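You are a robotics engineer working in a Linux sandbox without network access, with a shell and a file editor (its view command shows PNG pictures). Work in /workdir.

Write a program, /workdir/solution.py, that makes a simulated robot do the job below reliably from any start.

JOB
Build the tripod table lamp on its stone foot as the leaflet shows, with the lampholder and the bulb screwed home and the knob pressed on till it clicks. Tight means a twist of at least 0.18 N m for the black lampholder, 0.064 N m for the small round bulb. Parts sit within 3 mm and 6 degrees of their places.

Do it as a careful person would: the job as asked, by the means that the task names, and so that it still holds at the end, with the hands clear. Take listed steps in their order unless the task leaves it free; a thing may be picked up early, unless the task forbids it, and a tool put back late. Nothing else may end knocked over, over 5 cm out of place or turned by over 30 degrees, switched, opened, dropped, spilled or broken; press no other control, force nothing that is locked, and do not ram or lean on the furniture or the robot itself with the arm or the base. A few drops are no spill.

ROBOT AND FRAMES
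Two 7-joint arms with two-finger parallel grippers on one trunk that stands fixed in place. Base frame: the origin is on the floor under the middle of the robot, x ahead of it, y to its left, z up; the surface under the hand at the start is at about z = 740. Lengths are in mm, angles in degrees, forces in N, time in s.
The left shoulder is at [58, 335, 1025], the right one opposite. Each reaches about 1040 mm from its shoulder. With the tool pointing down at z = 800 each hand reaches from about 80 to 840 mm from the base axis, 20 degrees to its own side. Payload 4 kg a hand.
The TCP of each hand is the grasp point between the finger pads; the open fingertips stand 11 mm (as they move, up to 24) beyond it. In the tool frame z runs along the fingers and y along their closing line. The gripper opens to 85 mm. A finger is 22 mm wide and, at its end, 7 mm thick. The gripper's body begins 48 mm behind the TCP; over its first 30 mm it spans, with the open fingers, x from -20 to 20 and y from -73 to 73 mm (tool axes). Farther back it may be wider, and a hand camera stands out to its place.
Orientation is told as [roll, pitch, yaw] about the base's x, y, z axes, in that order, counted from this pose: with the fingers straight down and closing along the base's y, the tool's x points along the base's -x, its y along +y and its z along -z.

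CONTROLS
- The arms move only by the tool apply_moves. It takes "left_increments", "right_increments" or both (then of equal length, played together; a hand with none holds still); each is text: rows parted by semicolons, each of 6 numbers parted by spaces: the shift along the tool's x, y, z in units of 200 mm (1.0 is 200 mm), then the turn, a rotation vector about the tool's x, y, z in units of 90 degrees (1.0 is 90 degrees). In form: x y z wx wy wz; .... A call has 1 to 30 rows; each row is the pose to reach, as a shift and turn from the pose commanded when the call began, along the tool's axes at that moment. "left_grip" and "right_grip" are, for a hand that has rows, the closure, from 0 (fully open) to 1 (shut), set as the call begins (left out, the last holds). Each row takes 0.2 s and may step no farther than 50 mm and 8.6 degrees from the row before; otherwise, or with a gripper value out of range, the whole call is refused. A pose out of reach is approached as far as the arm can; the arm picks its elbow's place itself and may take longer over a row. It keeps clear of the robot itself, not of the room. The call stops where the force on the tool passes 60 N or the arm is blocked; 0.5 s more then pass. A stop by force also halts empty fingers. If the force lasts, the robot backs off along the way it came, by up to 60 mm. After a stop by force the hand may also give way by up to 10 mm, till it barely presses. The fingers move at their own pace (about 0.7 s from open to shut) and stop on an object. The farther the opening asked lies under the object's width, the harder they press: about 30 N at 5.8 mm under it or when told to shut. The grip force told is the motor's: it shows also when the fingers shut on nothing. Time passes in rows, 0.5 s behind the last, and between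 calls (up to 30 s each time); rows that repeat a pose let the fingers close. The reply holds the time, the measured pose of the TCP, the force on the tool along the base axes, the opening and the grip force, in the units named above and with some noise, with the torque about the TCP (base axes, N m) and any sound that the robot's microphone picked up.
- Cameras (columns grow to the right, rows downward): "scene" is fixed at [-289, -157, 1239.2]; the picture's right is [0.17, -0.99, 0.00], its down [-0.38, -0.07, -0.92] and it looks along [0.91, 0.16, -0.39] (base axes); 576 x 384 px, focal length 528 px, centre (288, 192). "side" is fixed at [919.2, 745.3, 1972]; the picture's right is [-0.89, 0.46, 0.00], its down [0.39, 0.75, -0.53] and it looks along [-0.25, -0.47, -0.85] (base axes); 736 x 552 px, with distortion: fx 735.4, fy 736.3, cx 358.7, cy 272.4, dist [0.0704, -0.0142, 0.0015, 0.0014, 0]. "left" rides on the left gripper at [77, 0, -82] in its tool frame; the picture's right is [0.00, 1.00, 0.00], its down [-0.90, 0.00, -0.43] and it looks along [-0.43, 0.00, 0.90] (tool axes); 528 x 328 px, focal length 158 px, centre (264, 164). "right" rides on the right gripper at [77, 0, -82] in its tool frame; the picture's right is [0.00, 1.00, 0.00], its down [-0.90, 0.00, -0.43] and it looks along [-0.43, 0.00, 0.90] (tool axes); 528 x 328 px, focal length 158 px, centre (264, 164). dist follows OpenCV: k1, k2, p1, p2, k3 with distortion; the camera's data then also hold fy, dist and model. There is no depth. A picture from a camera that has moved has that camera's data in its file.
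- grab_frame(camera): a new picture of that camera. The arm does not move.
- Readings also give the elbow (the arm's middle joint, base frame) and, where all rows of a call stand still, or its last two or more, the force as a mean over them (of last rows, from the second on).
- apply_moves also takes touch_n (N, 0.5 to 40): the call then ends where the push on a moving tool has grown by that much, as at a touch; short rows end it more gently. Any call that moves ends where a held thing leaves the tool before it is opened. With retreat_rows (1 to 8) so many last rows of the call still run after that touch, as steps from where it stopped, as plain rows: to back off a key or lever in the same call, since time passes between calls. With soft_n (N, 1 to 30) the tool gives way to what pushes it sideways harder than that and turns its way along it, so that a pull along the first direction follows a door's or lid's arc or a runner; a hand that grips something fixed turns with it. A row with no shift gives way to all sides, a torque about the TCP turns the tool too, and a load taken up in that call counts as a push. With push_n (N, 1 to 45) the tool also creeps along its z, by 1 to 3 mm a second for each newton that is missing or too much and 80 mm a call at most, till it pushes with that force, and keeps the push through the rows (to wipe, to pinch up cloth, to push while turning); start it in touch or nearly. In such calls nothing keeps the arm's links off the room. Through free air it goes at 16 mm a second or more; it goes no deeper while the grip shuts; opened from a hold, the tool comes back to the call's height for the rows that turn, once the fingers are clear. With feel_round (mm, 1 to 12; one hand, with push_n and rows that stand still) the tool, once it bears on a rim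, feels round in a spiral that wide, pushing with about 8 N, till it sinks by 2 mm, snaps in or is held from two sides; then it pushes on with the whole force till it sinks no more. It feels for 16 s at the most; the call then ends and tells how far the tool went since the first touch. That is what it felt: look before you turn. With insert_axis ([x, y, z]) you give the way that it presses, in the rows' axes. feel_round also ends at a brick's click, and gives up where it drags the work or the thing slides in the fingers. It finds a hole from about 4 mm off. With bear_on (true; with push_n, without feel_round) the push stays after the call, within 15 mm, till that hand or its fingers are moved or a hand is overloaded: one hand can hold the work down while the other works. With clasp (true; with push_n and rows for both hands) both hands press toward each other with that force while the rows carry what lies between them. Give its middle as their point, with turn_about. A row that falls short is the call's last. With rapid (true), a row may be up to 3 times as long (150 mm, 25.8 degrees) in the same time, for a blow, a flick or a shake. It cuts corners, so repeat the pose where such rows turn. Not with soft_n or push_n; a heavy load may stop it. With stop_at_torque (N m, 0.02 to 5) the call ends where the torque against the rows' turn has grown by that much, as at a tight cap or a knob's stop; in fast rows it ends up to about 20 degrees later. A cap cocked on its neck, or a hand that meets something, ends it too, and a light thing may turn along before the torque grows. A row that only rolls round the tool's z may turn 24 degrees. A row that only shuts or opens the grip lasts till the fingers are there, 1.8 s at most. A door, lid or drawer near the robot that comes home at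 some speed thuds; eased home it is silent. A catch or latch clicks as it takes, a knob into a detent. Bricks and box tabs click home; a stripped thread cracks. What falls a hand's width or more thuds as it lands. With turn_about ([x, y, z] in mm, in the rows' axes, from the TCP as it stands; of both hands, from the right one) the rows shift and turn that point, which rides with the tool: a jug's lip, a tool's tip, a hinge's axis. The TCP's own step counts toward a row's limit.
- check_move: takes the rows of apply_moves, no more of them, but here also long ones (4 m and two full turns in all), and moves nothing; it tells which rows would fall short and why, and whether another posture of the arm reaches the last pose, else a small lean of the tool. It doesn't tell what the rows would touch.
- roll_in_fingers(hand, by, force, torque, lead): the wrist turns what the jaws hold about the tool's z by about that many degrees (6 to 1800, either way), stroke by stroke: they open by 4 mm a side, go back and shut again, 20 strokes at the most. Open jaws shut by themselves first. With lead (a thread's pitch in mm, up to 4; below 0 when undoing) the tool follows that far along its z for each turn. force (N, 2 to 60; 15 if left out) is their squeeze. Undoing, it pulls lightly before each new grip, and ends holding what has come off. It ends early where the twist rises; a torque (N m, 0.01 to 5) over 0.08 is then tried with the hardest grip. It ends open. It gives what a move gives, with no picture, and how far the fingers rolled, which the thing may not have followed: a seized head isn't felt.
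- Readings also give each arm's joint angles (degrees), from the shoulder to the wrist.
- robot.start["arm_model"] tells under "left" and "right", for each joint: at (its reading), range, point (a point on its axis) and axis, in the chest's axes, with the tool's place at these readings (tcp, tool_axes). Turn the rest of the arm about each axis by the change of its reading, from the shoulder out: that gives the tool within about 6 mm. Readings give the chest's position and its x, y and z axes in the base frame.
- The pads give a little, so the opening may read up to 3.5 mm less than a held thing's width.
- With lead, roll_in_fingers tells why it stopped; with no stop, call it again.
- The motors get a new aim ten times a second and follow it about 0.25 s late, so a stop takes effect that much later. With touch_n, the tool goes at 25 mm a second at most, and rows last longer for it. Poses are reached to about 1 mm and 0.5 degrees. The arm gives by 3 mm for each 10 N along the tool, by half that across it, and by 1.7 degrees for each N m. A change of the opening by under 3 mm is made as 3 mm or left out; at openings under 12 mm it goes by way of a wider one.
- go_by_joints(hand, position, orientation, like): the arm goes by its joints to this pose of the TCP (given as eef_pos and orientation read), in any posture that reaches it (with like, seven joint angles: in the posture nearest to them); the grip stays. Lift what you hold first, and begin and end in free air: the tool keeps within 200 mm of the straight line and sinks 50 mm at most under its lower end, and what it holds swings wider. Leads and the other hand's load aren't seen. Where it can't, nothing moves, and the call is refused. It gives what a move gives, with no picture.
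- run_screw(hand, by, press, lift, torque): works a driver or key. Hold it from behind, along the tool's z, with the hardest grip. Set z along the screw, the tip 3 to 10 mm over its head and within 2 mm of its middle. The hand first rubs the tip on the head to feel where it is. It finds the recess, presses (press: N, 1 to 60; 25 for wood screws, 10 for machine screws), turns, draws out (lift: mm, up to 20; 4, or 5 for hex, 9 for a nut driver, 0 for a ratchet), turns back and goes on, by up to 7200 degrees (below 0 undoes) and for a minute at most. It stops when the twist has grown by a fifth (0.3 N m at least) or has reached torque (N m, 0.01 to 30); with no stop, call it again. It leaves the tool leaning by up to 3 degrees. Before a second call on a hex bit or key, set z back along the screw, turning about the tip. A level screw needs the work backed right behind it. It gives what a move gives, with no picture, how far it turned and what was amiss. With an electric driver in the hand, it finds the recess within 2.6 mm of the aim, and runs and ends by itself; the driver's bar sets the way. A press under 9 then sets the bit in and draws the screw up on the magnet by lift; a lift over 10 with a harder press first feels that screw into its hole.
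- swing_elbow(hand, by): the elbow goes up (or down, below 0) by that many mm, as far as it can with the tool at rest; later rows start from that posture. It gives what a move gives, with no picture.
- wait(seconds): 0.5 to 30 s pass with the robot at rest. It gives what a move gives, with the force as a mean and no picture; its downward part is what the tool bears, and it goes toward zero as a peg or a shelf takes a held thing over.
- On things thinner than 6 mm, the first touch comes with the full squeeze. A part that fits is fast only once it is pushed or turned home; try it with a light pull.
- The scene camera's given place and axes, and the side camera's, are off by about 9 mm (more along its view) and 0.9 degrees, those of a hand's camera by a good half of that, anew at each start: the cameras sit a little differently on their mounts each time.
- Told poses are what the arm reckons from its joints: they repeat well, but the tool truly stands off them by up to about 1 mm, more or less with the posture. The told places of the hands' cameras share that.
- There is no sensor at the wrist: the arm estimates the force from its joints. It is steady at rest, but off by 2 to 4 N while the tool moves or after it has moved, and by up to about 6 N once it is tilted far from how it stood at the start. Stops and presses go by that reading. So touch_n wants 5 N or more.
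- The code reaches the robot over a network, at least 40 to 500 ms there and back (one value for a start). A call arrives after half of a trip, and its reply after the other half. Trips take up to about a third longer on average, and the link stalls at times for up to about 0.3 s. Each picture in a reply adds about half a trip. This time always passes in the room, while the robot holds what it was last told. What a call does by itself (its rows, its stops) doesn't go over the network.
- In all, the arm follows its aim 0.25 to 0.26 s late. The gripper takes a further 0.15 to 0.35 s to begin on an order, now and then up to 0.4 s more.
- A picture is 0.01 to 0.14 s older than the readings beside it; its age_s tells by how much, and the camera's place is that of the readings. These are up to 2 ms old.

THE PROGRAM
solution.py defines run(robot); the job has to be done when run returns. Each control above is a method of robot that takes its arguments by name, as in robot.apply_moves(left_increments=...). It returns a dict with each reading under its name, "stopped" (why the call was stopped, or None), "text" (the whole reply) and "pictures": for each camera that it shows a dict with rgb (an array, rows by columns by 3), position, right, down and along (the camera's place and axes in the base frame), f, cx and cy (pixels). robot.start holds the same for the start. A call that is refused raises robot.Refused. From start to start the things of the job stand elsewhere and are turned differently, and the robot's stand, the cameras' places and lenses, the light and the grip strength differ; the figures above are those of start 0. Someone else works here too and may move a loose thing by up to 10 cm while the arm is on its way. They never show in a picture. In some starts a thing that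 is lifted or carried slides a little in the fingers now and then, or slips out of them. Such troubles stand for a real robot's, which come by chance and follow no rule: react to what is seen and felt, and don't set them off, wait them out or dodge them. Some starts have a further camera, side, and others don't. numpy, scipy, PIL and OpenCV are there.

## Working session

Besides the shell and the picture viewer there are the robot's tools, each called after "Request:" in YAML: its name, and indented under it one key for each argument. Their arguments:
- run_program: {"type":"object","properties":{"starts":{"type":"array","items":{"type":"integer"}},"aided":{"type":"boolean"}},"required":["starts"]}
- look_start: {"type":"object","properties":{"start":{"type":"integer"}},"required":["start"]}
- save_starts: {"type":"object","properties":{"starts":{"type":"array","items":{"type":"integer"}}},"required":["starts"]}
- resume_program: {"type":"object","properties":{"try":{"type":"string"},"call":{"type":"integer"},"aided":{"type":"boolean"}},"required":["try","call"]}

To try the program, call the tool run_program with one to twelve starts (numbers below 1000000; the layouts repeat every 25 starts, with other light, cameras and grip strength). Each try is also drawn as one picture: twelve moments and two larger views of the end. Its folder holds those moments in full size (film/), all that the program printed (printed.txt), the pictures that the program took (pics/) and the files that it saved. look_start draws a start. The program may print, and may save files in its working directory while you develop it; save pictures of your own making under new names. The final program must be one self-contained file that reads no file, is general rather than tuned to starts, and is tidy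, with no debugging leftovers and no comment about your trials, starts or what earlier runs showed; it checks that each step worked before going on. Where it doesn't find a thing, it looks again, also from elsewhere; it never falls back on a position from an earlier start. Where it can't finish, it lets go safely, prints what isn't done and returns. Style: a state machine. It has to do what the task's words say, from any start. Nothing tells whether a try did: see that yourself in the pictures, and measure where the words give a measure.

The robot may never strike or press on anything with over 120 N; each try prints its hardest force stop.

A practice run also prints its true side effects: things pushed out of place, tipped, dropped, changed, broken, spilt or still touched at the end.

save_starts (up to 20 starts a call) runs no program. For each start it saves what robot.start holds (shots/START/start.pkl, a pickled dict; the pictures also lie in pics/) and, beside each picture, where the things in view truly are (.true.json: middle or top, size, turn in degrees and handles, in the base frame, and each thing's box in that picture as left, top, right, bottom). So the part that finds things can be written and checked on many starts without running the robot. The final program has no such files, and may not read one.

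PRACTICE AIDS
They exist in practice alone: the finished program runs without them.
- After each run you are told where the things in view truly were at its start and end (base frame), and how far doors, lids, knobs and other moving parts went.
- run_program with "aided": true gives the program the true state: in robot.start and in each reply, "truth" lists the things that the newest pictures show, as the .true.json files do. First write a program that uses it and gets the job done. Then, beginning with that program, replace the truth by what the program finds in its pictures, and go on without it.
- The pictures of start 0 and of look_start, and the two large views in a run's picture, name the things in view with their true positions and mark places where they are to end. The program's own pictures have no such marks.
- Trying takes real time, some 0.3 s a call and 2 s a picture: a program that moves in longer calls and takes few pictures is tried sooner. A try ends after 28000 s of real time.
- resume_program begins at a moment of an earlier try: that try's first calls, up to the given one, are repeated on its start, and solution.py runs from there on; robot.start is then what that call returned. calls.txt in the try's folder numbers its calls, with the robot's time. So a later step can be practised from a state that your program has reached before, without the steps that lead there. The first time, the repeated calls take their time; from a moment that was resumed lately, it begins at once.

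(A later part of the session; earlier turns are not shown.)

```bash
cd /workdir; cat src/c_vision.py
```

```text
# ---------------------------------------------------------------- seeing

def band(values, low, high, soft):
    return np.clip(np.minimum(values - low, high - values) / soft + 0.5, 0, 1)


# Each colour is a range of lightness, redness and yellowness: logarithms, counted from the table's wood.
COLOURS = {
    "table": ((-0.55, 0.4), (-0.04, 0.04), (-0.08, 0.12)),
    "stone": ((-0.5, 0.3), (-0.14, -0.02), (-0.27, -0.09)),
    "wood": ((-0.85, -0.24), (0.005, 0.11), (-0.07, 0.11)),
    "oak": ((-0.9, 0.25), (0.04, 0.2), (0.09, 0.42)),
    "brass": ((-1.2, 1.0), (-0.1, 0.3), (0.24, 2.0)),
    "navy": ((-3.0, -0.35), (-0.4, 0.0), (-2.0, -0.21)),
    "white": ((-0.08, 1.0), (-0.13, 0.02), (-0.3, -0.07)),
    "opal": ((-1.0, 1.0), (-0.13, 0.0), (-0.28, -0.07)),
    "black": ((-4.0, -0.35), (-0.2, 0.01), (-0.4, -0.08)),
    "cream": ((-0.22, 0.6), (-0.08, 0.04), (-0.13, 0.1)),
    "walnut": ((-1.3, -0.1), (0.11, 0.5), (0.03, 0.33)),
}


class Thing:
    """A thing of the job and where it was last seen."""

    def __init__(self, name, frame, shape=None, members=()):
        self.name, self.frame, self.members = name, frame, {name, *members}
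        self.kind = name.split()[0]
        self.shape = shape or SHAPES[self.kind]

    def at(self, frame):
        return Thing(self.name, frame, self.shape, self.members)

    @property
    def cloud(self):
        return self.frame.out(self.shape.cloud)


class Mount:
    """How a hand's camera truly sits on its tool, and how far its focal length is off."""

    def __init__(self):
        self.offset = np.zeros(7)
        self.known = self.fitted = False

    @property
    def frame(self):
        return CAMERA_MOUNT * Frame(self.offset[:3], turn(self.offset[3:6]))


# Points on a thing's edges: their normals in the picture, how far along these an edge was found, and how strong it is.
Edges = collections.namedtuple("Edges", "points normals shift strength weight step")


class View:
    """A picture of a hand's camera, with the tool's pose and what it held at that time."""

    def __init__(self, picture, mount, tool, opening, load=None):
        self.mount, self.tool, self.opening, self.loads = mount, tool, opening, [load] if load else []
        self.focal, self.centre = picture["f"], np.array([picture["cx"], picture["cy"]]) - 0.5
        self.image = cv2.GaussianBlur(np.asarray(picture["rgb"], np.float32), (0, 0), 0.6)
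        self.size = np.array(self.image.shape[1::-1])
        self.maps = {}
        self.tones = self.relative_tones()

    def relative_tones(self):
        logs = np.log(self.image + 4)
        tones = np.dstack([logs.mean(axis=2), logs[..., 0] - logs[..., 1], logs[..., :2].mean(axis=2) - logs[..., 2]])
        upper = tones[:self.size[1] * 3 // 5].reshape(-1, 3)
        lit = upper[upper[:, 0] > np.percentile(upper[:, 0], 35)]
        wooden = lit[lit[:, 2] > np.percentile(lit[:, 2], 90) - 0.12]
        return tones - np.median(wooden, axis=0) + (0.05, 0, 0)

    @property
    def camera(self):
        return self.tool * self.mount.frame

    def project(self, points):
        """Pixels and depths of points in the base frame."""
        local = self.camera.into(points)
        depth = local[..., 2]
        return local[..., :2] / np.maximum(depth, 3)[..., None] * (self.focal + self.mount.offset[6]) + self.centre, depth

    def inside(self, pixels, depth, border=3):
        return np.all((pixels > border) & (pixels < self.size - 1 - border), axis=-1) & (depth > 25)

    def rgb_at(self, pixels):
        return cv2.remap(self.image, pixels.astype(np.float32), None, cv2.INTER_CUBIC, borderMode=cv2.BORDER_REPLICATE)

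    def colour(self, name):
        if name not in self.maps:
            light, red, yellow = np.moveaxis(self.tones, -1, 0)
            glare = 0.7 * np.clip(light - 0.05, 0, 0.5) * (name == "brass")
            self.maps[name] = np.prod([band(tone, *limits, soft) for tone, limits, soft in
                                       zip((light, red, yellow + glare), COLOURS[name], (0.2, 0.04, 0.06))], axis=0)
        return self.maps[name]

    def clear(self):
        """Where the picture is not covered by the hand or its load."""
        if "clear" not in self.maps:
            mask = np.ones(self.image.shape[:2], np.uint8)
            bodies = [self.tool.out(solid.corners) for solid in finger_solids(self.opening) + HAND_BODY[:1]]
            for corners in bodies + [load.frame.out(solid.corners) for load in self.loads for solid in load.shape.solids]:
                pixels = self.project(corners)[0].clip(-3000, 3000)
                cv2.fillConvexPoly(mask, cv2.convexHull(pixels.astype(np.int32)), 0)
            self.maps["clear"] = cv2.erode(mask, np.ones((3, 3), np.uint8), iterations=2 if self.mount.known else 7)
        return self.maps["clear"]

    def blank(self, thing):
        """Takes no more notice of the colours where this thing is."""
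        pixels, depth = self.project(thing.cloud)
        if np.any(depth > 25):
            cv2.fillConvexPoly(self.clear(), cv2.convexHull(pixels[depth > 25].astype(np.int32)), 0)

    def sample(self, name, points):
        """The share of a colour at these points, and whether they are in view."""
        pixels, depth = self.project(points)
        u, v = np.moveaxis(np.round(pixels.clip(0, self.size - 1)).astype(int), -1, 0)
        return self.colour(name)[v, u], self.inside(pixels, depth) & (self.clear()[v, u] > 0)

    def hidden(self, points, others):
        eye = self.camera.p
        hidden = np.zeros(len(points), bool)
        for solid in finger_solids(self.opening) + HAND_BODY[:1]:
            hidden |= solid.hides(self.tool.into(points), self.tool.into(eye), 1.5 if self.mount.known else 5)
        for other in others:
            local, local_eye = other.frame.into(points), other.frame.into(eye)
            rays = unit(local - local_eye)
            for solid in other.shape.solids:
                near = np.linalg.norm(np.cross(rays, solid.middle - local_eye), axis=1) < solid.extent + 2
                if near.any():
                    hidden[near] |= solid.hides(local[near], local_eye, 1.0) & (solid.distance(local[near]) > 1.2)
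        return hidden

    def edges(self, thing, reach, others=()):
        """Looks for a thing's edges near where they should be."""
        frame = thing.frame
        points, tangents, outward, steps, weights = thing.shape.outline(frame.into(self.camera.p))
        points, tangents, outward = frame.out(points), tangents @ frame.R.T, outward @ frame.R.T
        pixels, depth = self.project(points)
        along = self.project(points + tangents * 0.5)[0] - pixels
        keep = self.inside(pixels, depth) & (np.linalg.norm(along, axis=1) > 0.1 * self.focal / np.maximum(depth, 1))
        if thing.name != "pads":
            keep &= ~self.hidden(points, [thing] + [other for other in [*others, *self.loads] if other.name not in thing.members])
        if not keep.any():
            return Edges(points[keep], pixels[keep], depth[keep], depth[keep], weights[keep], steps[keep])
        points, pixels, along, outward, steps = points[keep], pixels[keep], unit(along[keep]), outward[keep], steps[keep]
        normals = along[:, ::-1] * (1, -1)
        normals *= np.where(np.sum((self.project(points + outward * 0.5)[0] - pixels) * normals, axis=1) < 0, -1, 1)[:, None]
        offsets = np.arange(-reach - 1, reach + 1.01, 0.25)
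        profile = 0
        for slide in (-0.7, 0, 0.7):
            profile = profile + self.rgb_at(pixels[:, None] + normals[:, None] * offsets[:, None] + along[:, None] * slide) / 3
        change, offsets = profile[:, :-4] - profile[:, 4:], offsets[2:-2]
        size = np.linalg.norm(change, axis=2)
        agree = np.einsum("nkc,nc->nk", change, steps) / (size + 1e-6)
        size = size * np.where(steps.any(axis=1)[:, None], np.clip(0.3 + 2 * agree, 0.15, 1), 1)
        peaks = (size[:, 1:-1] >= size[:, 2:]) & (size[:, 1:-1] > size[:, :-2])
        merit = peaks * size[:, 1:-1] ** 0.7 * np.exp(-0.5 * (offsets[1:-1] / reach) ** 2)
        rows, best = np.arange(len(points)), merit.argmax(axis=1) + 1
        before, peak, after = size[rows, best - 1], size[rows, best], size[rows, best + 1]
        shift = offsets[best] + 0.125 * (before - after) / np.minimum(before - 2 * peak + after, -1e-6)
        found = merit.max(axis=1) > 0
        return Edges(points, normals, np.where(found, shift, 0), np.where(found, peak, 0), weights[keep], steps)

    def pulls(self, points, normals):
        """How far each edge moves along its normal in the picture for a shift of its point, and for the focal length."""
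        camera = self.camera
        local = camera.into(points)
        across = np.sum(local[:, :2] * normals, axis=1) / local[:, 2]
        return (np.column_stack([normals, -across]) * (self.focal / local[:, 2:])) @ camera.R.T, across


ON_TABLE = (30, 30, 0, 0, 0, 0)
MOUNT_SPREAD = np.array([3.5, 3.5, 7, 0.5, 0.5, 0.5, 0.8])
EDGE_NOISE = 0.45


def fit(views, freedom, reaches, others=(), axes=EYE, mounts=(), pivot=None):
    """Moves things until their edges lie on those in the pictures.

    freedom maps each thing to the spread of its shift along, and turn about, the given axes.
    The mounts that are named are adjusted too, and then the finger pads count as well.
    """
    things, mounts = list(freedom), list(mounts)
    spread = np.concatenate([np.array(freedom[t], float) for t in things] + [MOUNT_SPREAD for _ in mounts]
                            + [np.full(3, 0.35 if mounts else 0.0) for _ in views])
    state = np.zeros(len(spread))
    first_mount, first_view = 6 * len(things), 6 * len(things) + 7 * len(mounts)
    for k, mount in enumerate(mounts):
        state[first_mount + 7 * k:first_mount + 7 * k + 7] = mount.offset
    centres = [t.frame.p.copy() if pivot is None else t.frame.out(pivot) for t in things]
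    free = spread > 0
    for reach in reaches:
        blocks, misses, weights = [], [], []
        for v, view in enumerate(views):
            pads = [Thing("pads", view.tool, pads_shape(view.opening))] if view.mount in mounts and view.opening > 40 else []
            for k, thing in enumerate(things + pads):
                points, normals, shift, strength, trust, _ = view.edges(thing, reach, others)
                pull, across = view.pulls(points, normals)
                block = np.zeros((len(points), len(spread)))
                if k < len(things):
                    block[:, 6 * k:6 * k + 6] = np.hstack([pull @ axes, np.radians(np.cross(points - centres[k], pull)) @ axes])
                    block[:, first_view + 3 * v:first_view + 3 * v + 3] = -pull
                    shift = shift + pull @ state[first_view + 3 * v:first_view + 3 * v + 3]
                if view.mount in mounts:
                    camera, m = view.camera, first_mount + 7 * mounts.index(view.mount)
                    swing = np.radians(np.cross(points - camera.p, pull))
                    block[:, m:m + 7] = np.column_stack([-pull @ camera.R, -swing @ camera.R, across])
                blocks.append(block)
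                misses.append(shift)
                weights.append(trust * np.clip((strength - 2) / 14, 0, 1) / EDGE_NOISE ** 2)
        if not blocks:
            return
        block, miss, weight = np.vstack(blocks)[:, free], np.concatenate(misses), np.concatenate(weights)
        move, prior = np.zeros(free.sum()), 1 / spread[free] ** 2
        for _ in range(6):
            robust = weight / (1 + ((miss - block @ move) / max(0.35, reach / 4)) ** 2)
            move = np.linalg.solve(block.T @ (block * robust[:, None]) + np.diag(prior), block.T @ (robust * miss) - prior * state[free])
        step = np.zeros(len(spread))
        step[free] = move
        state += step
        for k, thing in enumerate(things):
            shift, spin = axes @ step[6 * k:6 * k + 3], turn(axes @ step[6 * k + 3:6 * k + 6])
            thing.frame = Frame(centres[k] + shift + spin @ (thing.frame.p - centres[k]), spin @ thing.frame.R)
            centres[k] = centres[k] + shift
        for k, mount in enumerate(mounts):
            mount.offset = state[first_mount + 7 * k:first_mount + 7 * k + 7].copy()


def seat_camera(views):
    """A first fit of one camera's mount: to the fingers, which alone stay the same in all its pictures."""
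    view = copy.copy(views[0])
    view.image = np.percentile([v.image for v in views], 60, axis=0).astype(np.float32)
    tries = []
    for along in (0, -9, 9):
        view.mount.offset = np.r_[0, 0, along, np.zeros(4)]
        fit([view], {}, (12, 8, 5, 3, 2), mounts=[view.mount])
        tries.append((support([view], Thing("pads", view.tool, pads_shape(view.opening)))[0], view.mount.offset))
    view.mount.offset = max(tries, key=lambda entry: entry[0])[1]
    view.mount.known = True


def support(views, thing, others=(), slack=1.0):
    """The share of a thing's edges that the pictures show where they should be, and how many were in view."""
    hits = []
    for view in views:
        edges = view.edges(thing, slack + 0.5, others)
        hits.append((np.abs(edges.shift) < slack) * np.clip((edges.strength - 4) / 5, 0, 1))
    hits = np.concatenate(hits)
    return (float(hits.mean()) if len(hits) else 0.0), len(hits)


SLIDES = grid(np.arange(-6, 6.1, 0.5), np.arange(-8, 12.1), np.arange(-10, 10.1))
NO_SLIDES = grid(*[np.linspace(-0.4, 0.4, 5)] * 3)
SLIDE_SPREAD = np.array([2.5, 4.0, 4.0])


def swung(points, angles):
    """The points turned about y by each of these angles."""
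    c, s, (x, y, z) = np.cos(np.radians(angles)), np.sin(np.radians(angles)), np.moveaxis(points, -1, 0)
    return np.stack(np.broadcast_arrays(x * c + z * s, y, z * c - x * s), axis=-1)


class Imprint:
    """The edges of a held part just as the hand's own camera first saw them, to tell later how it has slid.

    A slide is a shift along the tool's x and z, and a turn about its closing line.
    """

    def __init__(self, view, load):
        self.shape = WHOLE[load.kind]
        edges = view.edges(Thing(load.name, load.frame, self.shape), 2.0)
        pull, sure = view.pulls(edges.points, edges.normals)[0], np.clip((edges.strength - 4) / 6, 0, 1)
        self.points = load.frame.into(edges.points + pull * (sure * edges.shift / np.sum(pull ** 2, axis=1))[:, None])
        self.normals, self.yellow = edges.normals, edges.step @ YELLOW > 0.9
        self.weights = np.where(self.yellow, 4.0, 0.4 + 0.6 * sure)

    def scores(self, view, hold, slides, touch):
        shifts, angles = np.insert(slides[:, None, :2], 1, 0, axis=2), slides[:, 2:]
        pixels = view.project(view.tool.out(swung(hold.out(self.points), angles) + shifts))[0]
        rgb = np.array([view.rgb_at(pixels + self.normals * k) for k in (-1.5, -0.5, 0.5, 1.5)])
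        inner, edge, outer = np.linalg.norm(np.diff(rgb, axis=0), axis=-1)
        centred = np.exp(-0.8 * ((outer - inner) / (edge + 3)) ** 2) * np.clip(2 * edge / (inner + outer + 1e-3), 0, 1) ** 2
        evidence = centred * edge / (edge + 8)
        eyes = hold.into(swung(view.mount.frame.p - shifts, -angles))[:, 0]
        for k in np.flatnonzero(self.yellow):
            yellowness = np.log((rgb[::3, :, k, :2].mean(axis=-1) + 15) / (rgb[::3, :, k, 2] + 15))
            evidence[:, k] *= np.clip((yellowness[0] - yellowness[1] - 0.02) / 0.06, 0, 1)
            evidence[:, k] *= ~self.shape.solids[-1].hides(eyes, self.points[k], 1.0)
        scores = 40 * evidence @ self.weights / self.weights.sum() - 0.5 * np.sum((slides / SLIDE_SPREAD) ** 2, axis=1)
        if touch:
            misses = touch[0].out(swung(hold.p, angles) + shifts)[:, 0, 2] - touch[1]
            scores -= np.minimum(0.5 * (misses / 1.2) ** 2, 4.5)
        return scores

    def slide(self, view, hold, touch=None):
        """The likeliest slide from this hold, and by how much it beats none. A touch is a tool pose and the part's height in it."""
        best = np.zeros(3)
        for steps in (SLIDES, *(grid(*[np.linspace(-size, size, 9)] * 3) for size in (1.1, 0.4))):
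            scores = self.scores(view, hold, best + steps, touch)
            best = best + steps[scores.argmax()]
        return Frame((best[0], 0, best[1]), turn((0, best[2], 0))), scores.max() - self.scores(view, hold, NO_SLIDES, touch).max()


def slide_from_aside(view, tool, opening, load):
    """How a load has slid in another hand's fingers, by a picture from its side: (the share of its edges seen, the slide)."""
    hand = Thing("hand", tool, Shape(0, 0))
    hand.shape.solids = hand_solids(opening + 4)
    hold, found = tool.inverse() * load.frame, []
    for z, angle in itertools.product((-3, 3, 9), range(-15, 16, 3)):
        thing = Thing(load.name, tool * Frame(UP * z, turn((0, angle, 0))) * hold, WHOLE[load.kind])
        fit([view], {thing: (4, 0, 4, 0, 4, 0)}, (3, 2, 1.5), [hand], tool.R, pivot=hold.inverse().p)
        slide = tool.inverse() * thing.frame * hold.inverse()
        found.append((support([view], thing, [hand], 0.7)[0], slide))
    return max(found, key=lambda entry: entry[0] - 0.003 * norm(entry[1].p))


def likeness(views, shape, places, axes=EYE, patches=None):
    """How well the colours in the pictures agree with the shape standing at each of these places."""
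    score, scale = np.zeros(len(places)), 0.0
    for colour, points, weight in patches or shape.patches:
        at = places[:, None] + points @ axes.T
        total, count = np.zeros(len(places)), np.zeros(len(places))
        for view in views:
            share, seen = view.sample(colour, at)
            trust = seen * np.minimum(1.0, 400 / np.linalg.norm(places - view.camera.p, axis=1))[:, None] ** 3
            total += (share * trust).sum(axis=1)
            count += trust.sum(axis=1)
        score += weight * total / (count + 0.12 * len(points))
        scale += max(weight, 0)
    return score / scale


def scan(views, shape, places, turns, count=3):
    """The likeliest frames of a shape among these places and turns, by colour."""
    rough_patches = [(colour, points[::max(1, len(points) // 4)], weight) for colour, points, weight in shape.patches[:2]]
    found = []
    for axes in turns:
        rough = likeness(views, shape, places, axes, rough_patches)
        likely = places[np.argsort(-rough)[:300 + 3000 // len(turns)]]
        scores = likeness(views, shape, likely, axes)
        found += [(scores[i], likely[i], axes) for i in np.argsort(-scores)[:200]]
    best = []
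    for _, place, axes in sorted(found, key=lambda entry: -entry[0]):
        if all(norm(place - other.p) > 0.5 * max(shape.radius, 15) for other in best):
            best.append(Frame(place, axes))
            if len(best) == count:
                break
    return best


def yaws(angles):
    return [turn((0, 0, angle)) for angle in angles]


def lightness(views, points):
    """The mean lightness that the pictures show at these points."""
    total, count = 0.0, 1e-6
    for view in views:
        pixels, depth = view.project(points)
        u, v = np.moveaxis(np.round(pixels.clip(0, view.size - 1)).astype(int), -1, 0)
        trust = view.inside(pixels, depth) * view.clear()[v, u] / np.maximum(depth, 100) ** 2 * 1e5
        total, count = total + view.tones[v, u, 0] * trust, count + trust
    return total / count


# The three marks that tell how a round thing is turned: their radii, their height, and whether they are light or dark.
MARKS = {"foot": ((48, 51, 54), FOOT_TOP, -1), "shade": (range(38, 70, 5), 91.5, 1)}


def turn_by_marks(views, thing, radii, z, sign):
    """Turns a thing so that its three marks lie where the pictures are lightest (sign 1) or darkest (sign -1)."""
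    angles = np.arange(-60, 60, 1.5)
    marks = np.array([[heading(angle + mark) * r + UP * z for mark in SOCKET_ANGLES for r in radii] for angle in angles])
    thing.frame = spun(thing.frame, angles[np.argmax(sign * lightness(views, thing.frame.out(marks)).mean(axis=1))])


def turn_by_shaft(views, foot):
    """Turns the foot by thirds till its shaft is where the pictures show one; tells whether that was plain to see."""
    frames = [spun(foot.frame, angle) for angle in (0, 120, 240)]
    strengths = [np.concatenate([view.edges(Thing("shaft", frame), 1.5, [foot]).strength for view in views]) for frame in frames]
    marks = np.array([np.median(strength) if len(strength) else 0.0 for strength in strengths])
    foot.frame = frames[marks.argmax()]
    log("shaft", marks)  #dbg
    return marks.max() > 1.8 * np.median(marks) + 1


def area(centre, half, spacing, z):
    steps = np.arange(-(half // spacing), half // spacing + 1) * spacing
    x, y = np.meshgrid(centre[0] + steps, centre[1] + steps)
    return np.column_stack([x.ravel(), y.ravel(), np.full(x.size, float(z))])
```

```bash
cd /workdir; cat src/d_arm.py src/e_scene.py
```

```text
# ---------------------------------------------------------------- arms

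WRIST_BACK = 310.0
UPPER_ARM, FOREARM = 420.8, 314.4
WRIST_REACH = (255.0, 730.0)
FULL_OPENING = 85.0


def rows_text(rows):
    return ";".join(" ".join("%.5f" % v for v in row) for row in rows)


class Arm:
    """One arm: keeps its commanded pose and turns tool poses into rows."""

    def __init__(self, robot, side):
        self.robot, self.side, self.reply = robot, side, robot.start
        model = robot.start["arm_model"][side]
        chest = Frame(robot.start["chest position"], np.array(robot.start["chest axes"]).T)
        self.shoulder = chest.out(model["point"][1])
        self.outward = np.sign(self.shoulder[1])
        self.roll_sign = -np.sign(np.dot(model["axis"][6], model["tool_axes"][2]))
        self.aim = self.measured()
        self.clicked = False

    def read(self, key):
        return self.reply[self.side + "_" + key]

    @property
    def tool(self):
        R = Rotation.from_euler("xyz", self.read("orientation"), degrees=True).as_matrix()
        return Frame(self.read("eef_pos"), R @ np.diag([-1.0, 1.0, -1.0]))

    @property
    def opening(self):
        return float(self.read("opening"))

    @property
    def force(self):
        return np.array(self.read("wrist_force"), float)

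    def measured(self):
        tool = self.tool
        rough = self.bearing_to(tool) + self.roll_sign * self.read("joint angles")[6]
        azimuth = rough + wrap(bearing(tool.R[:, 1]) + 90 - rough)
        pose = Pose(tool.p, azimuth, np.degrees(np.arctan2(tool.R[2, 0], -tool.R[2, 2])))
        pose.R = tool.R
        return pose

    def trim(self, point=(0, 0, 0)):
        """In free air: takes up what lies between the commanded pose and the measured one, at this point of the tool."""
        if norm(turn_of(self.tool.R @ self.aim.R.T)) > 0.7:
            self.aim = self.measured()
        else:
            self.aim = copy.copy(self.aim)
            self.aim.p = self.aim.p + self.tool.out(point) - self.aim.out(point)

    def wrist(self, pose):
        return pose.p - pose.R[:, 2] * WRIST_BACK - self.shoulder

    def bearing_to(self, pose):
        return bearing(self.wrist(pose))

    def twist(self, pose):
        """How far the hand is rolled from the middle of its range at this pose."""
        return wrap(pose.azimuth - self.bearing_to(pose))

    def unwound(self, pose):
        """The same pose, its azimuth counted the way round that the wrist can roll."""
        return Pose(pose.p, self.bearing_to(pose) + self.twist(pose), pose.tilt)

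    def ease(self, pose):
        """How far inside its reach and its joints' ranges the arm is at this pose, in about mm."""
        wrist = self.wrist(pose)
        span = norm(wrist)
        corner = np.arccos(np.clip((span ** 2 + FOREARM ** 2 - UPPER_ARM ** 2) / (2 * span * FOREARM), -1, 1))
        slope = np.arcsin(wrist[2] / span) - corner
        forearm = heading(bearing(wrist)) * np.cos(slope) + UP * np.sin(slope)
        x, y, z = pose.R.T
        hinge = np.cross(z, forearm)
        bend = np.degrees(np.arccos(np.clip(forearm @ z, -1, 1)))
        bend_down = np.degrees(np.arctan2(hinge @ heading(bearing(wrist) - 90), forearm @ z))
        roll, way = np.degrees(np.arctan2(hinge @ x, hinge @ y)), bearing(wrist) * self.outward
        return min(WRIST_REACH[1] - span, span - WRIST_REACH[0], 3 * (114 - bend), 3 * (bend_down - 5),
                   2 * (158 - max(abs(roll), abs(self.twist(pose)))), norm(wrist[:2]) - 130,
                   3 * (115 - way), 3 * (68 + way), wrist[1] * self.outward + 620)

    def polar(self, pose):
        """A pose told by its wrist's bearing and distance, the TCP's height, the twist and the tilt."""
        return np.array([self.bearing_to(pose), norm(self.wrist(pose)[:2]), pose.p[2], pose.azimuth - self.bearing_to(pose), pose.tilt])

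    def from_polar(self, polar, least=0.0):
        """The pose told that way; rolled back, and drawn in or out, as far as it takes to be in reach."""
        way, distance, z, twist, tilt = polar
        azimuth = way + np.clip(twist, -150, 150)
        back = tool_axes(azimuth, tilt)[:, 2] * WRIST_BACK
        rise = z - back[2] - self.shoulder[2]
        limits = np.sqrt(np.maximum((np.array(WRIST_REACH) + (least + 1, -least - 1)) ** 2 - rise ** 2, 0))
        for change in (*sorted(range(-240, 240, 8), key=abs), 0):
            pose = Pose(self.shoulder + heading(way) * (np.clip(distance, *limits) + change) + back, azimuth, tilt).at_height(z)
            if self.ease(pose) >= least:
                break
        return pose

    def within_reach(self, pose, least=0.0):
        return pose if self.ease(pose) >= least else self.from_polar(self.polar(pose), least)

    def poses_along(self, waypoints, step, turn_step):
        poses, last = [], self.aim
        for pose in waypoints:
            swing = np.hypot(pose.azimuth - last.azimuth, pose.tilt - last.tilt)
            count = int(max(1, np.ceil(norm(pose.p - last.p) / step), np.ceil(swing / turn_step)))
            poses += [last.toward(pose, (i + 1) / count) for i in range(count)]
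            last = pose
        return poses

    def rows_to(self, poses):
        rows, last = [], np.zeros(3)
        for pose in poses:
            short = turn_of(self.aim.R.T @ pose.R)
            last = min((short, short - 360 * unit(short)), key=lambda way: norm(way - last))
            rows.append(np.r_[self.aim.into(pose.p) / 200, last / 90])
        return rows_text(rows)

    def play(self, poses, opening=None, **options):
        """One call of apply_moves; returns why it stopped, or None."""
        options[self.side + "_increments"] = self.rows_to(poses)
        if opening is not None:
            options[self.side + "_grip"] = float(np.clip(1 - opening / FULL_OPENING, 0, 1))
        self.reply = self.robot.apply_moves(**options)
        stopped = self.reply["stopped"]
        if not stopped:
            self.aim = poses[-1]
        elif "row's line" in stopped:
            line = poses[-1].p - self.aim.p
            self.aim = self.aim.toward(poses[-1], (self.tool.p - self.aim.p) @ line / max(line @ line, 1e-6))
        else:
            self.aim = self.measured()
        self.clicked |= any(sound in self.reply["text"] for sound in ("snap", "click"))
        return stopped

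    def follow(self, waypoints, step=45.0, turn_step=8.2, opening=None, **options):
        """Goes through the waypoints; returns why it stopped, or None."""
        poses = self.poses_along(waypoints, step, turn_step)
        for i in range(0, len(poses), 30):
            stopped = self.play(poses[i:i + 30], opening, **options)
            if stopped:
                return stopped
            if norm(self.aim.p - self.tool.p) > 8:
                return "fell short"
        return None

    def set_opening(self, opening):
        self.play([self.aim], opening)

    def rest(self, seconds=0.5):
        self.reply = self.robot.wait(seconds=seconds)

    def go_by_joints(self, pose, like):
        """In free air: goes to a pose, in the posture nearest to these joint angles."""
        angles = Rotation.from_matrix(pose.R @ np.diag([-1.0, 1.0, -1.0])).as_euler("xyz", degrees=True)
        try:
            self.reply = self.robot.go_by_joints(hand=self.side, position=pose.p.tolist(), orientation=angles.tolist(), like=list(like))
        except self.robot.Refused:
            log("go_by_joints refused")  #dbg
            return False
        self.aim = self.measured() if self.reply["stopped"] else self.unwound(pose)
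        return not self.reply["stopped"]

    def reset_aim(self):
        """Makes the pose that is measured the one that is commanded."""
        self.aim = self.measured()
        self.go_by_joints(self.aim, self.read("joint angles"))


# ---------------------------------------------------------------- the scene

CELL = 4.0
MAP_CORNER, MAP_SIZE = np.array([-400.0, -1200.0]), np.array([480, 600])
TRAVEL_MARGIN = 12.0
TRAVEL_FLOOR = TABLE_Z + ROD_TOP + 30


class Scene:
    """The things on the table. A rider stands in a tray or on the foot, and goes where that goes."""

    def __init__(self):
        self.things, self.riders = {}, {}
        self.unseen_top = TABLE_Z + SHAPES["leaflet"].height
        self.ground = None

    def __getitem__(self, name):
        return self.things[name]

    def copy(self):
        scene = copy.copy(self)
        scene.things, scene.riders = {name: thing.at(thing.frame) for name, thing in self.things.items()}, dict(self.riders)
        return scene

    def mark_ground(self):
        """Takes it that all things have been seen, and that there is table between them."""
        outline = self.cloud() * (1, 1, 0)
        self.unseen_top, self.ground = TABLE_Z, Solid(np.vstack([outline, outline + UP * 2 * TABLE_Z]))

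    def place(self, name, frame):
        """The thing stands by itself at this frame."""
        self.riders.pop(name, None)
        self.things.setdefault(name, Thing(name, frame)).frame = frame
        for rider, (base, slot) in self.riders.items():
            if base == name:
                self.things[rider].frame = frame * slot

    def seat(self, name, base, slot):
        self.place(name, self.things[base].frame * slot)
        self.riders[name] = (base, slot)

    def remove(self, name):
        self.riders.pop(name, None)
        return self.things.pop(name)

    def base_of(self, name):
        return self.riders[name][0] if name in self.riders else name

    def slots(self, base):
        return {name: slot for name, (other, slot) in self.riders.items() if other == base}

    def group(self, name):
        """The thing together with what stands in or on it, as one."""
        return joined(name, self.things[name].frame, self.slots(name))

    def groups(self, without=()):
        return [self.group(name) for name in self.things if name not in self.riders and name not in without]

    def standing(self, without=()):
        return [thing for name, thing in self.things.items() if name not in without]

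    def cloud(self, without=()):
        return np.vstack([np.zeros((0, 3))] + [thing.cloud for thing in self.standing(without)])


def joined(base, frame, slots):
    pieces = [(SHAPES[name.split()[0]], slot, 0.5) for name, slot in slots.items()]
    pieces.insert(len(pieces) if base in TRAYS else 0, (SHAPES[base.split()[0]], Frame(), 1.0))
    shape = Shape(SHAPES[base.split()[0]].radius, max(piece.height + slot.p[2] for piece, slot, _ in pieces))
    for piece in pieces:
        shape.include(*piece)
    return Thing(base, frame, shape, slots)


class Heights:
    """The tops of all things as a map, grown by a margin."""

    def __init__(self, cloud, floor=TABLE_Z, margin=TRAVEL_MARGIN):
        tops = np.full(MAP_SIZE, floor, np.float32)
        np.maximum.at(tops, self.cells(cloud), cloud[:, 2])
        size = 2 * int(np.ceil(margin / CELL)) + 1
        self.tops = cv2.dilate(tops, cv2.getStructuringElement(cv2.MORPH_ELLIPSE, (size, size))) + margin
        self.margin = margin

    def free(self, places):
        """Those of these places that lie on top, with nothing on them."""
        return places[np.abs(self.tops[self.cells(places)] - self.margin - places[:, 2]) < 2]

    @staticmethod
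    def cells(points):
        return tuple(((points[:, :2] - MAP_CORNER) / CELL).astype(int).clip(0, MAP_SIZE - 1).T)

    def lift(self, pose, skin):
        """How much higher the hand and its load must be to pass over everything."""
        points = pose.out(skin)
        return float((self.tops[self.cells(points)] - points[:, 2]).max())

    def above(self, pose, skin):
        return pose.shifted(UP * max(0.0, self.lift(pose, skin)))


def clearance(pose, opening, cloud, cap=15.0):
    """The gap between the hand and the nearest of these points."""
    local = pose.into(cloud)
    local = local[(np.abs(local[:, 0] - 24) < 84 + cap) & (np.abs(local[:, 1]) < 75 + cap) & (local[:, 2] < 25 + cap)]
    gap = cap
    for solid in hand_solids(opening):
        low, high = solid.corners.min(axis=0) - cap, solid.corners.max(axis=0) + cap
        near = local[np.all((local > low) & (local < high), axis=1)]
        if len(near):
            gap = min(gap, float(solid.distance(near).min()))
    return gap


def routes(arm, start, goal, skin):
    """Ways from one pose to another, as (rise, crossing, descent, whether it is a roomy one); the roomier ones first."""
    a, b = arm.polar(start), arm.polar(goal)
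    extent = max(norm(goal.p - start.p), 3 * abs(b[3] - a[3]), 5 * abs(b[4] - a[4]), 10 * abs(b[0] - a[0]))
    if extent < 130:
        yield [], [start.toward(goal, share) for share in np.linspace(0, 1, int(extent / 12) + 2)[1:]], [], True
    level = max(a[2], b[2])
    floor = max(level, TRAVEL_FLOOR - min(((pose.out(skin) - pose.p)[:, 2].min() for pose in (start, goal))))
    high, low = list(floor + np.arange(0, 200, 30)), list(np.arange(floor - 30, level - 1, -30))
    plain, bowed = ((0, 0), (0, 1)), ((-70, 0), (70, 0), (-150, 0))
    for heights, shapes in ((high, plain), (high, bowed), (low, plain + bowed)):
        for z, (bow, upright) in itertools.product(heights, shapes):
            shares = np.linspace(0, 1, int((extent + 3 * abs(bow)) / 12) + 2)
            way = a + (b - a) * shares[:, None]
            way[:, 1] += bow * np.sin(np.pi * shares)
            way[:, 2] = z
            way[:, 4] *= 1 - upright * np.sin(np.pi * shares)
            crossing = [arm.from_polar(polar) for polar in way]
            rise = [arm.from_polar(np.r_[a[:2], h, a[3:]]) for h in np.arange(z, a[2] + 3, -14)[::-1]]
            descent = [arm.from_polar(np.r_[b[:2], h, b[3:]]) for h in np.arange(z - 14, b[2] + 3, -14)]
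            yield rise, crossing[1:], descent + [goal], heights is high and not bow
    for offsets in np.random.default_rng(0).uniform((-12, -130, 0, 0, 0), (12, 60, 200, 0, 0), (300, 2, 5)):
        up, down = a + offsets[0], b + offsets[1]
        yield *([arm.from_polar(polar) for polar in np.linspace(p, q, count)[1:]] for p, q, count in
                ((a, up, 16), (up, down, int(extent / 12) + 16))), [arm.from_polar(polar) for polar in np.linspace(down, b, 16)[1:-1]] + [goal], False


def find_route(arm, start, goal, skin, heights):
    """The first way that is in reach and clear of everything, or None."""
    least = min(0.0, arm.ease(start), arm.ease(goal)) - 3
    for route in routes(arm, start, goal, skin):
        if all(arm.ease(pose) >= least and heights.lift(pose, skin) < 2 for stretch in route[:3] for pose in stretch):
            return route
    return None
```

```bash
cd /workdir; cat src/f_hands.py
```

```text
# ---------------------------------------------------------------- parts and grips

TILTS = {25: 0, 15: 2, 35: 3, 0: 6, 45: 8, 55: 14, -15: 16}
ROUND = np.arange(0, 360, 15)
HOLDER_SEAT = 160.4
HOLDER_TOP = HOLDER_SEAT + 34


class Part:
    """How a part is held and where it goes.

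    It is `width` wide in the fingers, whose lowest corner is `low` above its underside and which bear
    `bearing_at` above that. The levels are those of its underside above the table: it passes over the
    lamp at `top`, meets its mate at `mouth`, comes to `rest`, and after screwing or pressing is at `seat`.
    """

    def __init__(self, width, low, bearing_at, top, mouth, rest, seat=None, spins=ROUND, tilts=TILTS, slack=16.0):
        self.width, self.low, self.bearing_at = width, low, bearing_at
        self.top, self.mouth, self.rest, self.seat = top, mouth, rest, seat or rest
        self.spins, self.tilts, self.wide = spins, tilts, min(FULL_OPENING, width + slack)

    def grips(self):
        """The ways to hold it, as (cost, the tool in the part's frame)."""
        for tilt, cost in self.tilts.items():
            side, t = (1 if tilt >= 0 else -1), np.radians(abs(tilt))
            ahead = (PAD_HALF - 0.1 * abs(tilt) - self.bearing_at * np.sin(t)) / np.cos(t)
            R = tool_axes(0, tilt)
            grip = Frame(np.array([-side * ahead, 0, self.low]) - R @ (-side * PAD_HALF, 0, finger_tip(self.width)), R)
            for half_turn in (0, 180)[:1 if self.spins is ROUND else 2]:
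                yield cost, standing(0, 0, 0, half_turn) * grip

    def paths(self, scene):
        """The ways onto the foot, as frames of the part on the foot: from its seat up to where it comes in."""
        return [[standing(0, 0, z) for z in (self.seat, self.top + 14)]]


class Knob(Part):
    def paths(self, scene):
        return [[standing(SHAFT_OUT, 0, z) for z in (self.seat, self.top + 25)]]


class Leg(Part):
    def grips(self):
        for lean, cost in ((15, 0), (7, 1), (25, 1), (0, 3), (35, 5), (-10, 8), (-20, 12)):
            for x, z, extra in ((-26, 84, 0), (-31, 93, 2), (-35, 103, 5)):
                for azimuth, tilt, blind in ((0, -lean, 0), (180, lean, 14 if 0 < lean < 20 else 3)):
                    R = tool_axes(azimuth, tilt)
                    yield cost + extra + blind, Frame(np.array([x, 0, z]) - R[:, 2] * (finger_tip(self.width) - 11), R)

    def paths(self, scene):
        taken = [slot.yaw for name, slot in scene.slots("foot").items() if name in RACK_SLOTS]
        return [[standing(0, 0, 0, angle) * standing(SOCKET_OUT + x, 0, z) for x, z in ((0, self.seat), (0, self.top + 10), (16, self.top + 22))]
                for angle in SOCKET_ANGLES if all(abs(wrap(angle - other)) > 30 for other in taken)]


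LEG = Leg(10, 0, 0, FOOT_TOP, FOOT_TOP, FOOT_TOP - SOCKET_DEPTH, spins=(0,), slack=10)
FOOT = Part(8, 135, 12, 0, 0, 0, slack=22)
PARTS = {
    "knob": Knob(22, 4, 7, SHAFT_TOP, SHAFT_TOP, 24.5, 23, tilts={15: 0, 25: 2, 35: 6}),
    "leg 1": LEG,
    "leg 2": LEG,
    "leg 3": LEG,
    "collar": Part(41, 2.5, 8, ROD_TOP, ROD_TOP - 12, 109.6),
    "bead": Part(26, 2.5, 6, ROD_TOP, ROD_TOP, 125.6),
    "sleeve": Part(15, 3, 8, ROD_TOP, ROD_TOP, 141.5),
    "cup": Part(62, 2, 6, ROD_TOP, ROD_TOP, 157.5),
    "holder": Part(26, 17, 9, ROD_TOP, ROD_TOP, 166.2, HOLDER_SEAT, tilts={0: 0}),
    "cover": Part(33, 15, 10, HOLDER_TOP, HOLDER_TOP, HOLDER_SEAT),
    "bulb": Part(39, 36, 11, HOLDER_TOP, HOLDER_TOP, 186.3, 177, tilts={0: 0}),
    "tube": Part(56, 66, 14, 244, ROD_TOP, HOLDER_SEAT, slack=22),
    "shade": Part(62, 83, 10, 253, 169.5, 162, spins=(0, 120, 240), slack=18),
}
THREADS = {"holder": (1.25, 0.34), "bulb": (2.8, 0.125)}  # lead in mm, tightening torque in N m


def levelled(frame, pivot=(0, 0, 0)):
    """The nearest pose with a level closing line that leaves this point of the tool where it is."""
    pose = Pose(frame.p, bearing(frame.R[:, 1]) + 90, np.degrees(np.arctan2(frame.R[2, 0], -frame.R[2, 2])))
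    return pose.shifted(frame.out(pivot) - pose.out(pivot))


def merit(arm, frames, opening, cloud, beat=-1e3):
    """How good a row of tool poses is for this arm, or None if it won't do or can't beat a given merit."""
    poses = [levelled(frame) for frame in frames]
    ease = min(arm.ease(pose) for pose in poses)
    worth = -14 * np.exp(-max(ease, 0) / 18) - abs(arm.twist(poses[0])) / 60
    if ease < 0 or worth < beat:
        return None
    room = clearance(poses[0], opening, cloud)
    for a, b in zip(poses, poses[1:]):
        steps = int(norm(b.p - a.p) / 14) + 1
        for i in range(steps):
            if room < 0.5:
                return None
            room = min(room, clearance(a.shifted((b.p - a.p) * (i + 1) / steps), opening, cloud))
    return None if room < 0.5 else worth - 20 * np.exp(-room / 3)


def best_path(arm, paths, grip, opening, cloud):
    """Of these paths of a part, the best for the arm that holds it with this grip: (merit, path), or None."""
    best = None
    for path in sorted(paths, key=lambda path: abs(arm.twist(levelled(path[0] * grip)))):
        worth = merit(arm, [frame * grip for frame in path], opening, cloud, best[0] if best else -1e3)
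        if worth is not None and (not best or worth > best[0]):
            best = (worth, path)
    return best


class Plan:
    """Who takes a part and how: the grip, the part's turn where it is taken, and its path on the foot."""

    def __init__(self, worth, hand, grip, spin, path):
        self.worth, self.hand, self.grip, self.spin, self.path = worth, hand, grip, spin, path


def plan_put(scene, name, hand, grip):
    part, foot = PARTS[name], scene["foot"].frame
    paths = [[foot * spun(frame, spin) for frame in path] for path in part.paths(scene) for spin in part.spins]
    best = best_path(hand, paths, grip, part.wide, scene.cloud([name]))
    return best and (best[0], [foot.inverse() * frame for frame in best[1]])


def plan_part(scene, name, hands):
    """The best way to take a part and put it on the foot, or None."""
    thing, part, cloud = scene[name], PARTS[name], scene.cloud([name])
    lifts = [[spun(thing.frame, spin).shifted(UP * z) for z in (0, 35)] for spin in part.spins]
    best = None
    for (cost, grip), hand in itertools.product(sorted(part.grips(), key=lambda way: way[0]), hands):
        cost += 0 if hand.mount.fitted else 3
        take = (not best or -cost - 1 > best.worth) and best_path(hand, lifts, grip, part.wide, cloud)
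        put = take and (not best or take[0] - cost - 0.5 > best.worth) and plan_put(scene, name, hand, grip)
        if put and (not best or take[0] + put[0] - cost > best.worth):
            best = Plan(take[0] + put[0] - cost, hand, grip, take[1][0].yaw - thing.frame.yaw, put[1])
    return best


def plan_shift(scene, site, hands):
    """The best way to carry the foot by its rod to a site, or None."""
    foot, cloud = scene["foot"].frame, scene.cloud(["foot"])
    swing = wrap(site.yaw - foot.yaw)
    way = [spun(foot, swing * share).shifted((site.p - foot.p) * share + UP * 30) for share in np.linspace(0, 1, int(abs(swing) / 30) + 2)]
    paths = [[spun(frame, spin) for frame in (foot, *way, site)] for spin in ROUND]
    ways = [(best_path(hand, paths, grip, FOOT.wide, cloud), cost, hand, grip) for cost, grip in FOOT.grips() for hand in hands]
    plans = [Plan(way[0] - cost, hand, grip, way[1][0].yaw - foot.yaw, way[1]) for way, cost, hand, grip in ways if way]
    return max(plans, key=lambda plan: plan.worth, default=None)


def rehearse(scene, site, hands, names, beat):
    """The merit of the hardest of these steps with the foot at this site, or None if it does not beat the one given."""
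    scene, worst = scene.copy(), 0.0
    scene.place("foot", site)
    for name, for_good in [(name, False) for name in names if name == "bulb"] + [(name, True) for name in names]:
        plan = plan_part(scene, name, hands)
        if not plan or plan.worth <= beat:
            return None
        worst = min(worst, plan.worth)
        if for_good:
            scene.seat(name, "foot", plan.path[0])
    return worst


FOOT_ROOM = 82.0
SITE_SHIFTS, SITE_WAYS = (15, 30, 45, 60, 80, 100, 120, 145, 170), np.array([0, 25, -25, 50, -50, 80, -80])
SITE_SPINS = (0, 25, -25, 55, -55, 90, -90, 120, -120, 150, -150)


def sites(scene, hands):
    """Where the foot can be put, as (cost, frame): toward the robot, on the table, and with a free straight way there."""
    foot = scene.group("foot")
    start, cloud = foot.frame.p, scene.cloud(foot.members)
    yield 0.0, foot.frame
    if not plan_shift(scene, foot.frame, hands):
        return
    low = cloud[cloud[:, 2] < TABLE_Z + 130, :2]
    middle = bearing(np.mean([hand.shoulder for hand in hands], axis=0) - start)
    for shift in [0 * UP] + [heading(way) * length for length in SITE_SHIFTS for way in middle + SITE_WAYS]:
        gaps = [np.linalg.norm(low - place[:2], axis=1).min() for place in between(start, start + shift, 12, 0)]
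        if min(gaps) > min(FOOT_ROOM, gaps[0] - 1) and scene.ground.distance(start + shift) < max(-60, scene.ground.distance(start) + 1):
            for spin in SITE_SPINS[:None if foot.members & set(RACK_SLOTS) else 5]:
                if spin or shift.any():
                    yield 3 + norm(shift) / 9 + abs(spin) / 10, spun(foot.frame, spin).shifted(shift)


def choose_site(scene, hands, names, good_enough):
    """Where to do these steps: where the foot stands if that is good enough, else as near to it as will do; or None."""
    best = (-70.0, None)
    for cost, site in sorted(sites(scene, hands), key=lambda entry: entry[0]):
        if best[0] + cost > good_enough:
            break
        worst = rehearse(scene, site, hands, names, best[0] + cost + 0.5)
        if worst is not None and (not cost or plan_shift(scene, site, hands)):
            best = (worst - cost, site)
            log("site", cost, site.p - scene["foot"].frame.p, wrap(site.yaw - scene["foot"].frame.yaw), worst, len(names))  #dbg
    return best[1]


PARKING_Z = 1140.0
PLAIN_POSTURE = (-50, 20, 0, 80, 0, 80, 0)


def thinned(start, poses, step, turn_step):
    """Leaves out the poses that rows of this length can skip."""
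    kept, last = [], start
    for pose, following in zip(poses, poses[1:]):
        if norm(following.p - last.p) > step or np.hypot(following.azimuth - last.azimuth, following.tilt - last.tilt) > turn_step:
            kept.append(pose)
            last = pose
    return kept + poses[-1:]


class Hand(Arm):
    """An arm with its camera and what it holds. The hold is the load's frame in the tool's."""

    def __init__(self, robot, side):
        super().__init__(robot, side)
        self.mount = Mount()
        self.load = self.hold = self.imprint = None
        self.held_at, self.slid = 0.0, False

    @property
    def skin(self):
        points = hand_skin(self.opening)
        return np.vstack([points, self.hold.out(self.load.shape.cloud)]) if self.load else points

    @property
    def carried(self):
        """Where the load is, by the arm's readings."""
        return self.tool * self.hold

    @property
    def level(self):
        return self.carried.p[2] - TABLE_Z

    def look(self):
        self.rest()
        self.mind_load()
        self.trim()
        picture = self.robot.grab_frame(camera=self.side)["pictures"][self.side]
        keep(self, picture)  #dbg
        return View(picture, self.mount, self.tool, self.opening, self.load and self.load.at(self.carried))

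    def pose_for(self, frame):
        """The tool pose that puts the load at this frame."""
        return self.near(levelled(frame * self.hold.inverse(), self.hold.p))

    def near(self, pose):
        return Pose(pose.p, self.aim.azimuth + wrap(pose.azimuth - self.aim.azimuth), pose.tilt)

    def parked(self):
        return self.from_polar((50 * self.outward, 430, PARKING_Z, 0, 0))

    def straighten(self):
        """Goes up and, by its joints, to its parking place with the elbow on top; tells whether it did."""
        self.follow([self.within_reach(self.aim.at_height(z)) for z in np.arange(PARKING_Z, self.aim.p[2], -25)[::-1]], step=30)
        return self.tool.p[2] > PARKING_Z - 50 and self.go_by_joints(self.parked(), PLAIN_POSTURE)

    @property
    def wound_up(self):
        return abs(self.read("joint angles")[0]) > 100 or abs(self.read("joint angles")[2]) > 90

    def aloft(self, pose):
        """The pose raised till the hand and its load are above all the loose things."""
        return pose.shifted(UP * max(0.0, TRAVEL_FLOOR - pose.out(self.skin)[:, 2].min()))

    def follow(self, waypoints, **options):
        stopped = super().follow(waypoints, **options)
        self.mind_load()
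        return stopped

    def mind_load(self):
        if self.load and self.opening < self.held_at - 4:
            raise Dropped("the %s has slipped out of the fingers" % self.load.name)

    def move(self, *waypoints, **options):
        self.sweep([self.near(pose) for pose in waypoints], **options)

    def sweep(self, waypoints, **options):
        stopped = self.follow(waypoints, **options)
        if stopped:
            raise Trouble("the %s hand was stopped: %s" % (self.side, stopped))

    def lower(self, pose, force=7.0, step=1.5):
        """Goes toward a pose till it touches something; tells whether it did."""
        return bool(self.follow([self.near(pose)], step=step, touch_n=force))

    def rise(self, by, step=10.0):
        """Goes straight up, as far as the arm reaches."""
        top = next((up for up in np.arange(by, 0, -3.0) if self.ease(self.aim.shifted(UP * up)) > -3), 0.0)
        self.move(self.aim.shifted(UP * top), step=step)

    def grasp(self, thing, width):
        self.set_opening(0)
        self.rest()
        if not width - 3.5 < self.opening < width + 2:
            raise Trouble("the fingers are %.1f mm apart on the %s" % (self.opening, thing.name))
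        hold = self.tool.inverse() * thing.frame
        self.load, self.hold, self.imprint = thing, Frame(hold.p * (1, 0, 1), hold.R), None
        self.held_at, self.slid = self.opening, False
        log("grasp", thing.name, "op", self.opening, "y", hold.p[1])  #dbg

    def release(self, opening):
        self.load = None
        self.set_opening(opening)

    def track(self, view, others=(), touch=None):
        """Takes account of any slide of the load in the fingers; tells how far that has moved its underside."""
        self.imprint = self.imprint or Imprint(view, view.loads[0])
        if view.hidden(self.carried.out(self.imprint.points), others).mean() > 0.35:
            log("track hidden")  #dbg
            return 0.0
        slide, margin = self.imprint.slide(view, self.hold, touch)
        before, end_on = self.hold, self.load.kind == "leg" and self.hold.R[0, 0] < 0
        if end_on and margin > 5:
            log("track end on", slide.p[::2], turn_of(slide.R)[1], margin)  #dbg
            raise Misfit("the %s has slid in the fingers" % self.load.name)
        if not end_on and margin > (3 if self.slid or touch else 5):
            self.hold, self.slid = slide * self.hold, True
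        log("track", self.load.name, slide.p[::2], "turn %.1f" % turn_of(slide.R)[1], "under", view.tool.R @ ((slide * before).p - before.p), "margin %.1f" % margin, "SLID" if before is not self.hold else "")  #dbg
        return norm(self.hold.p - before.p)
```

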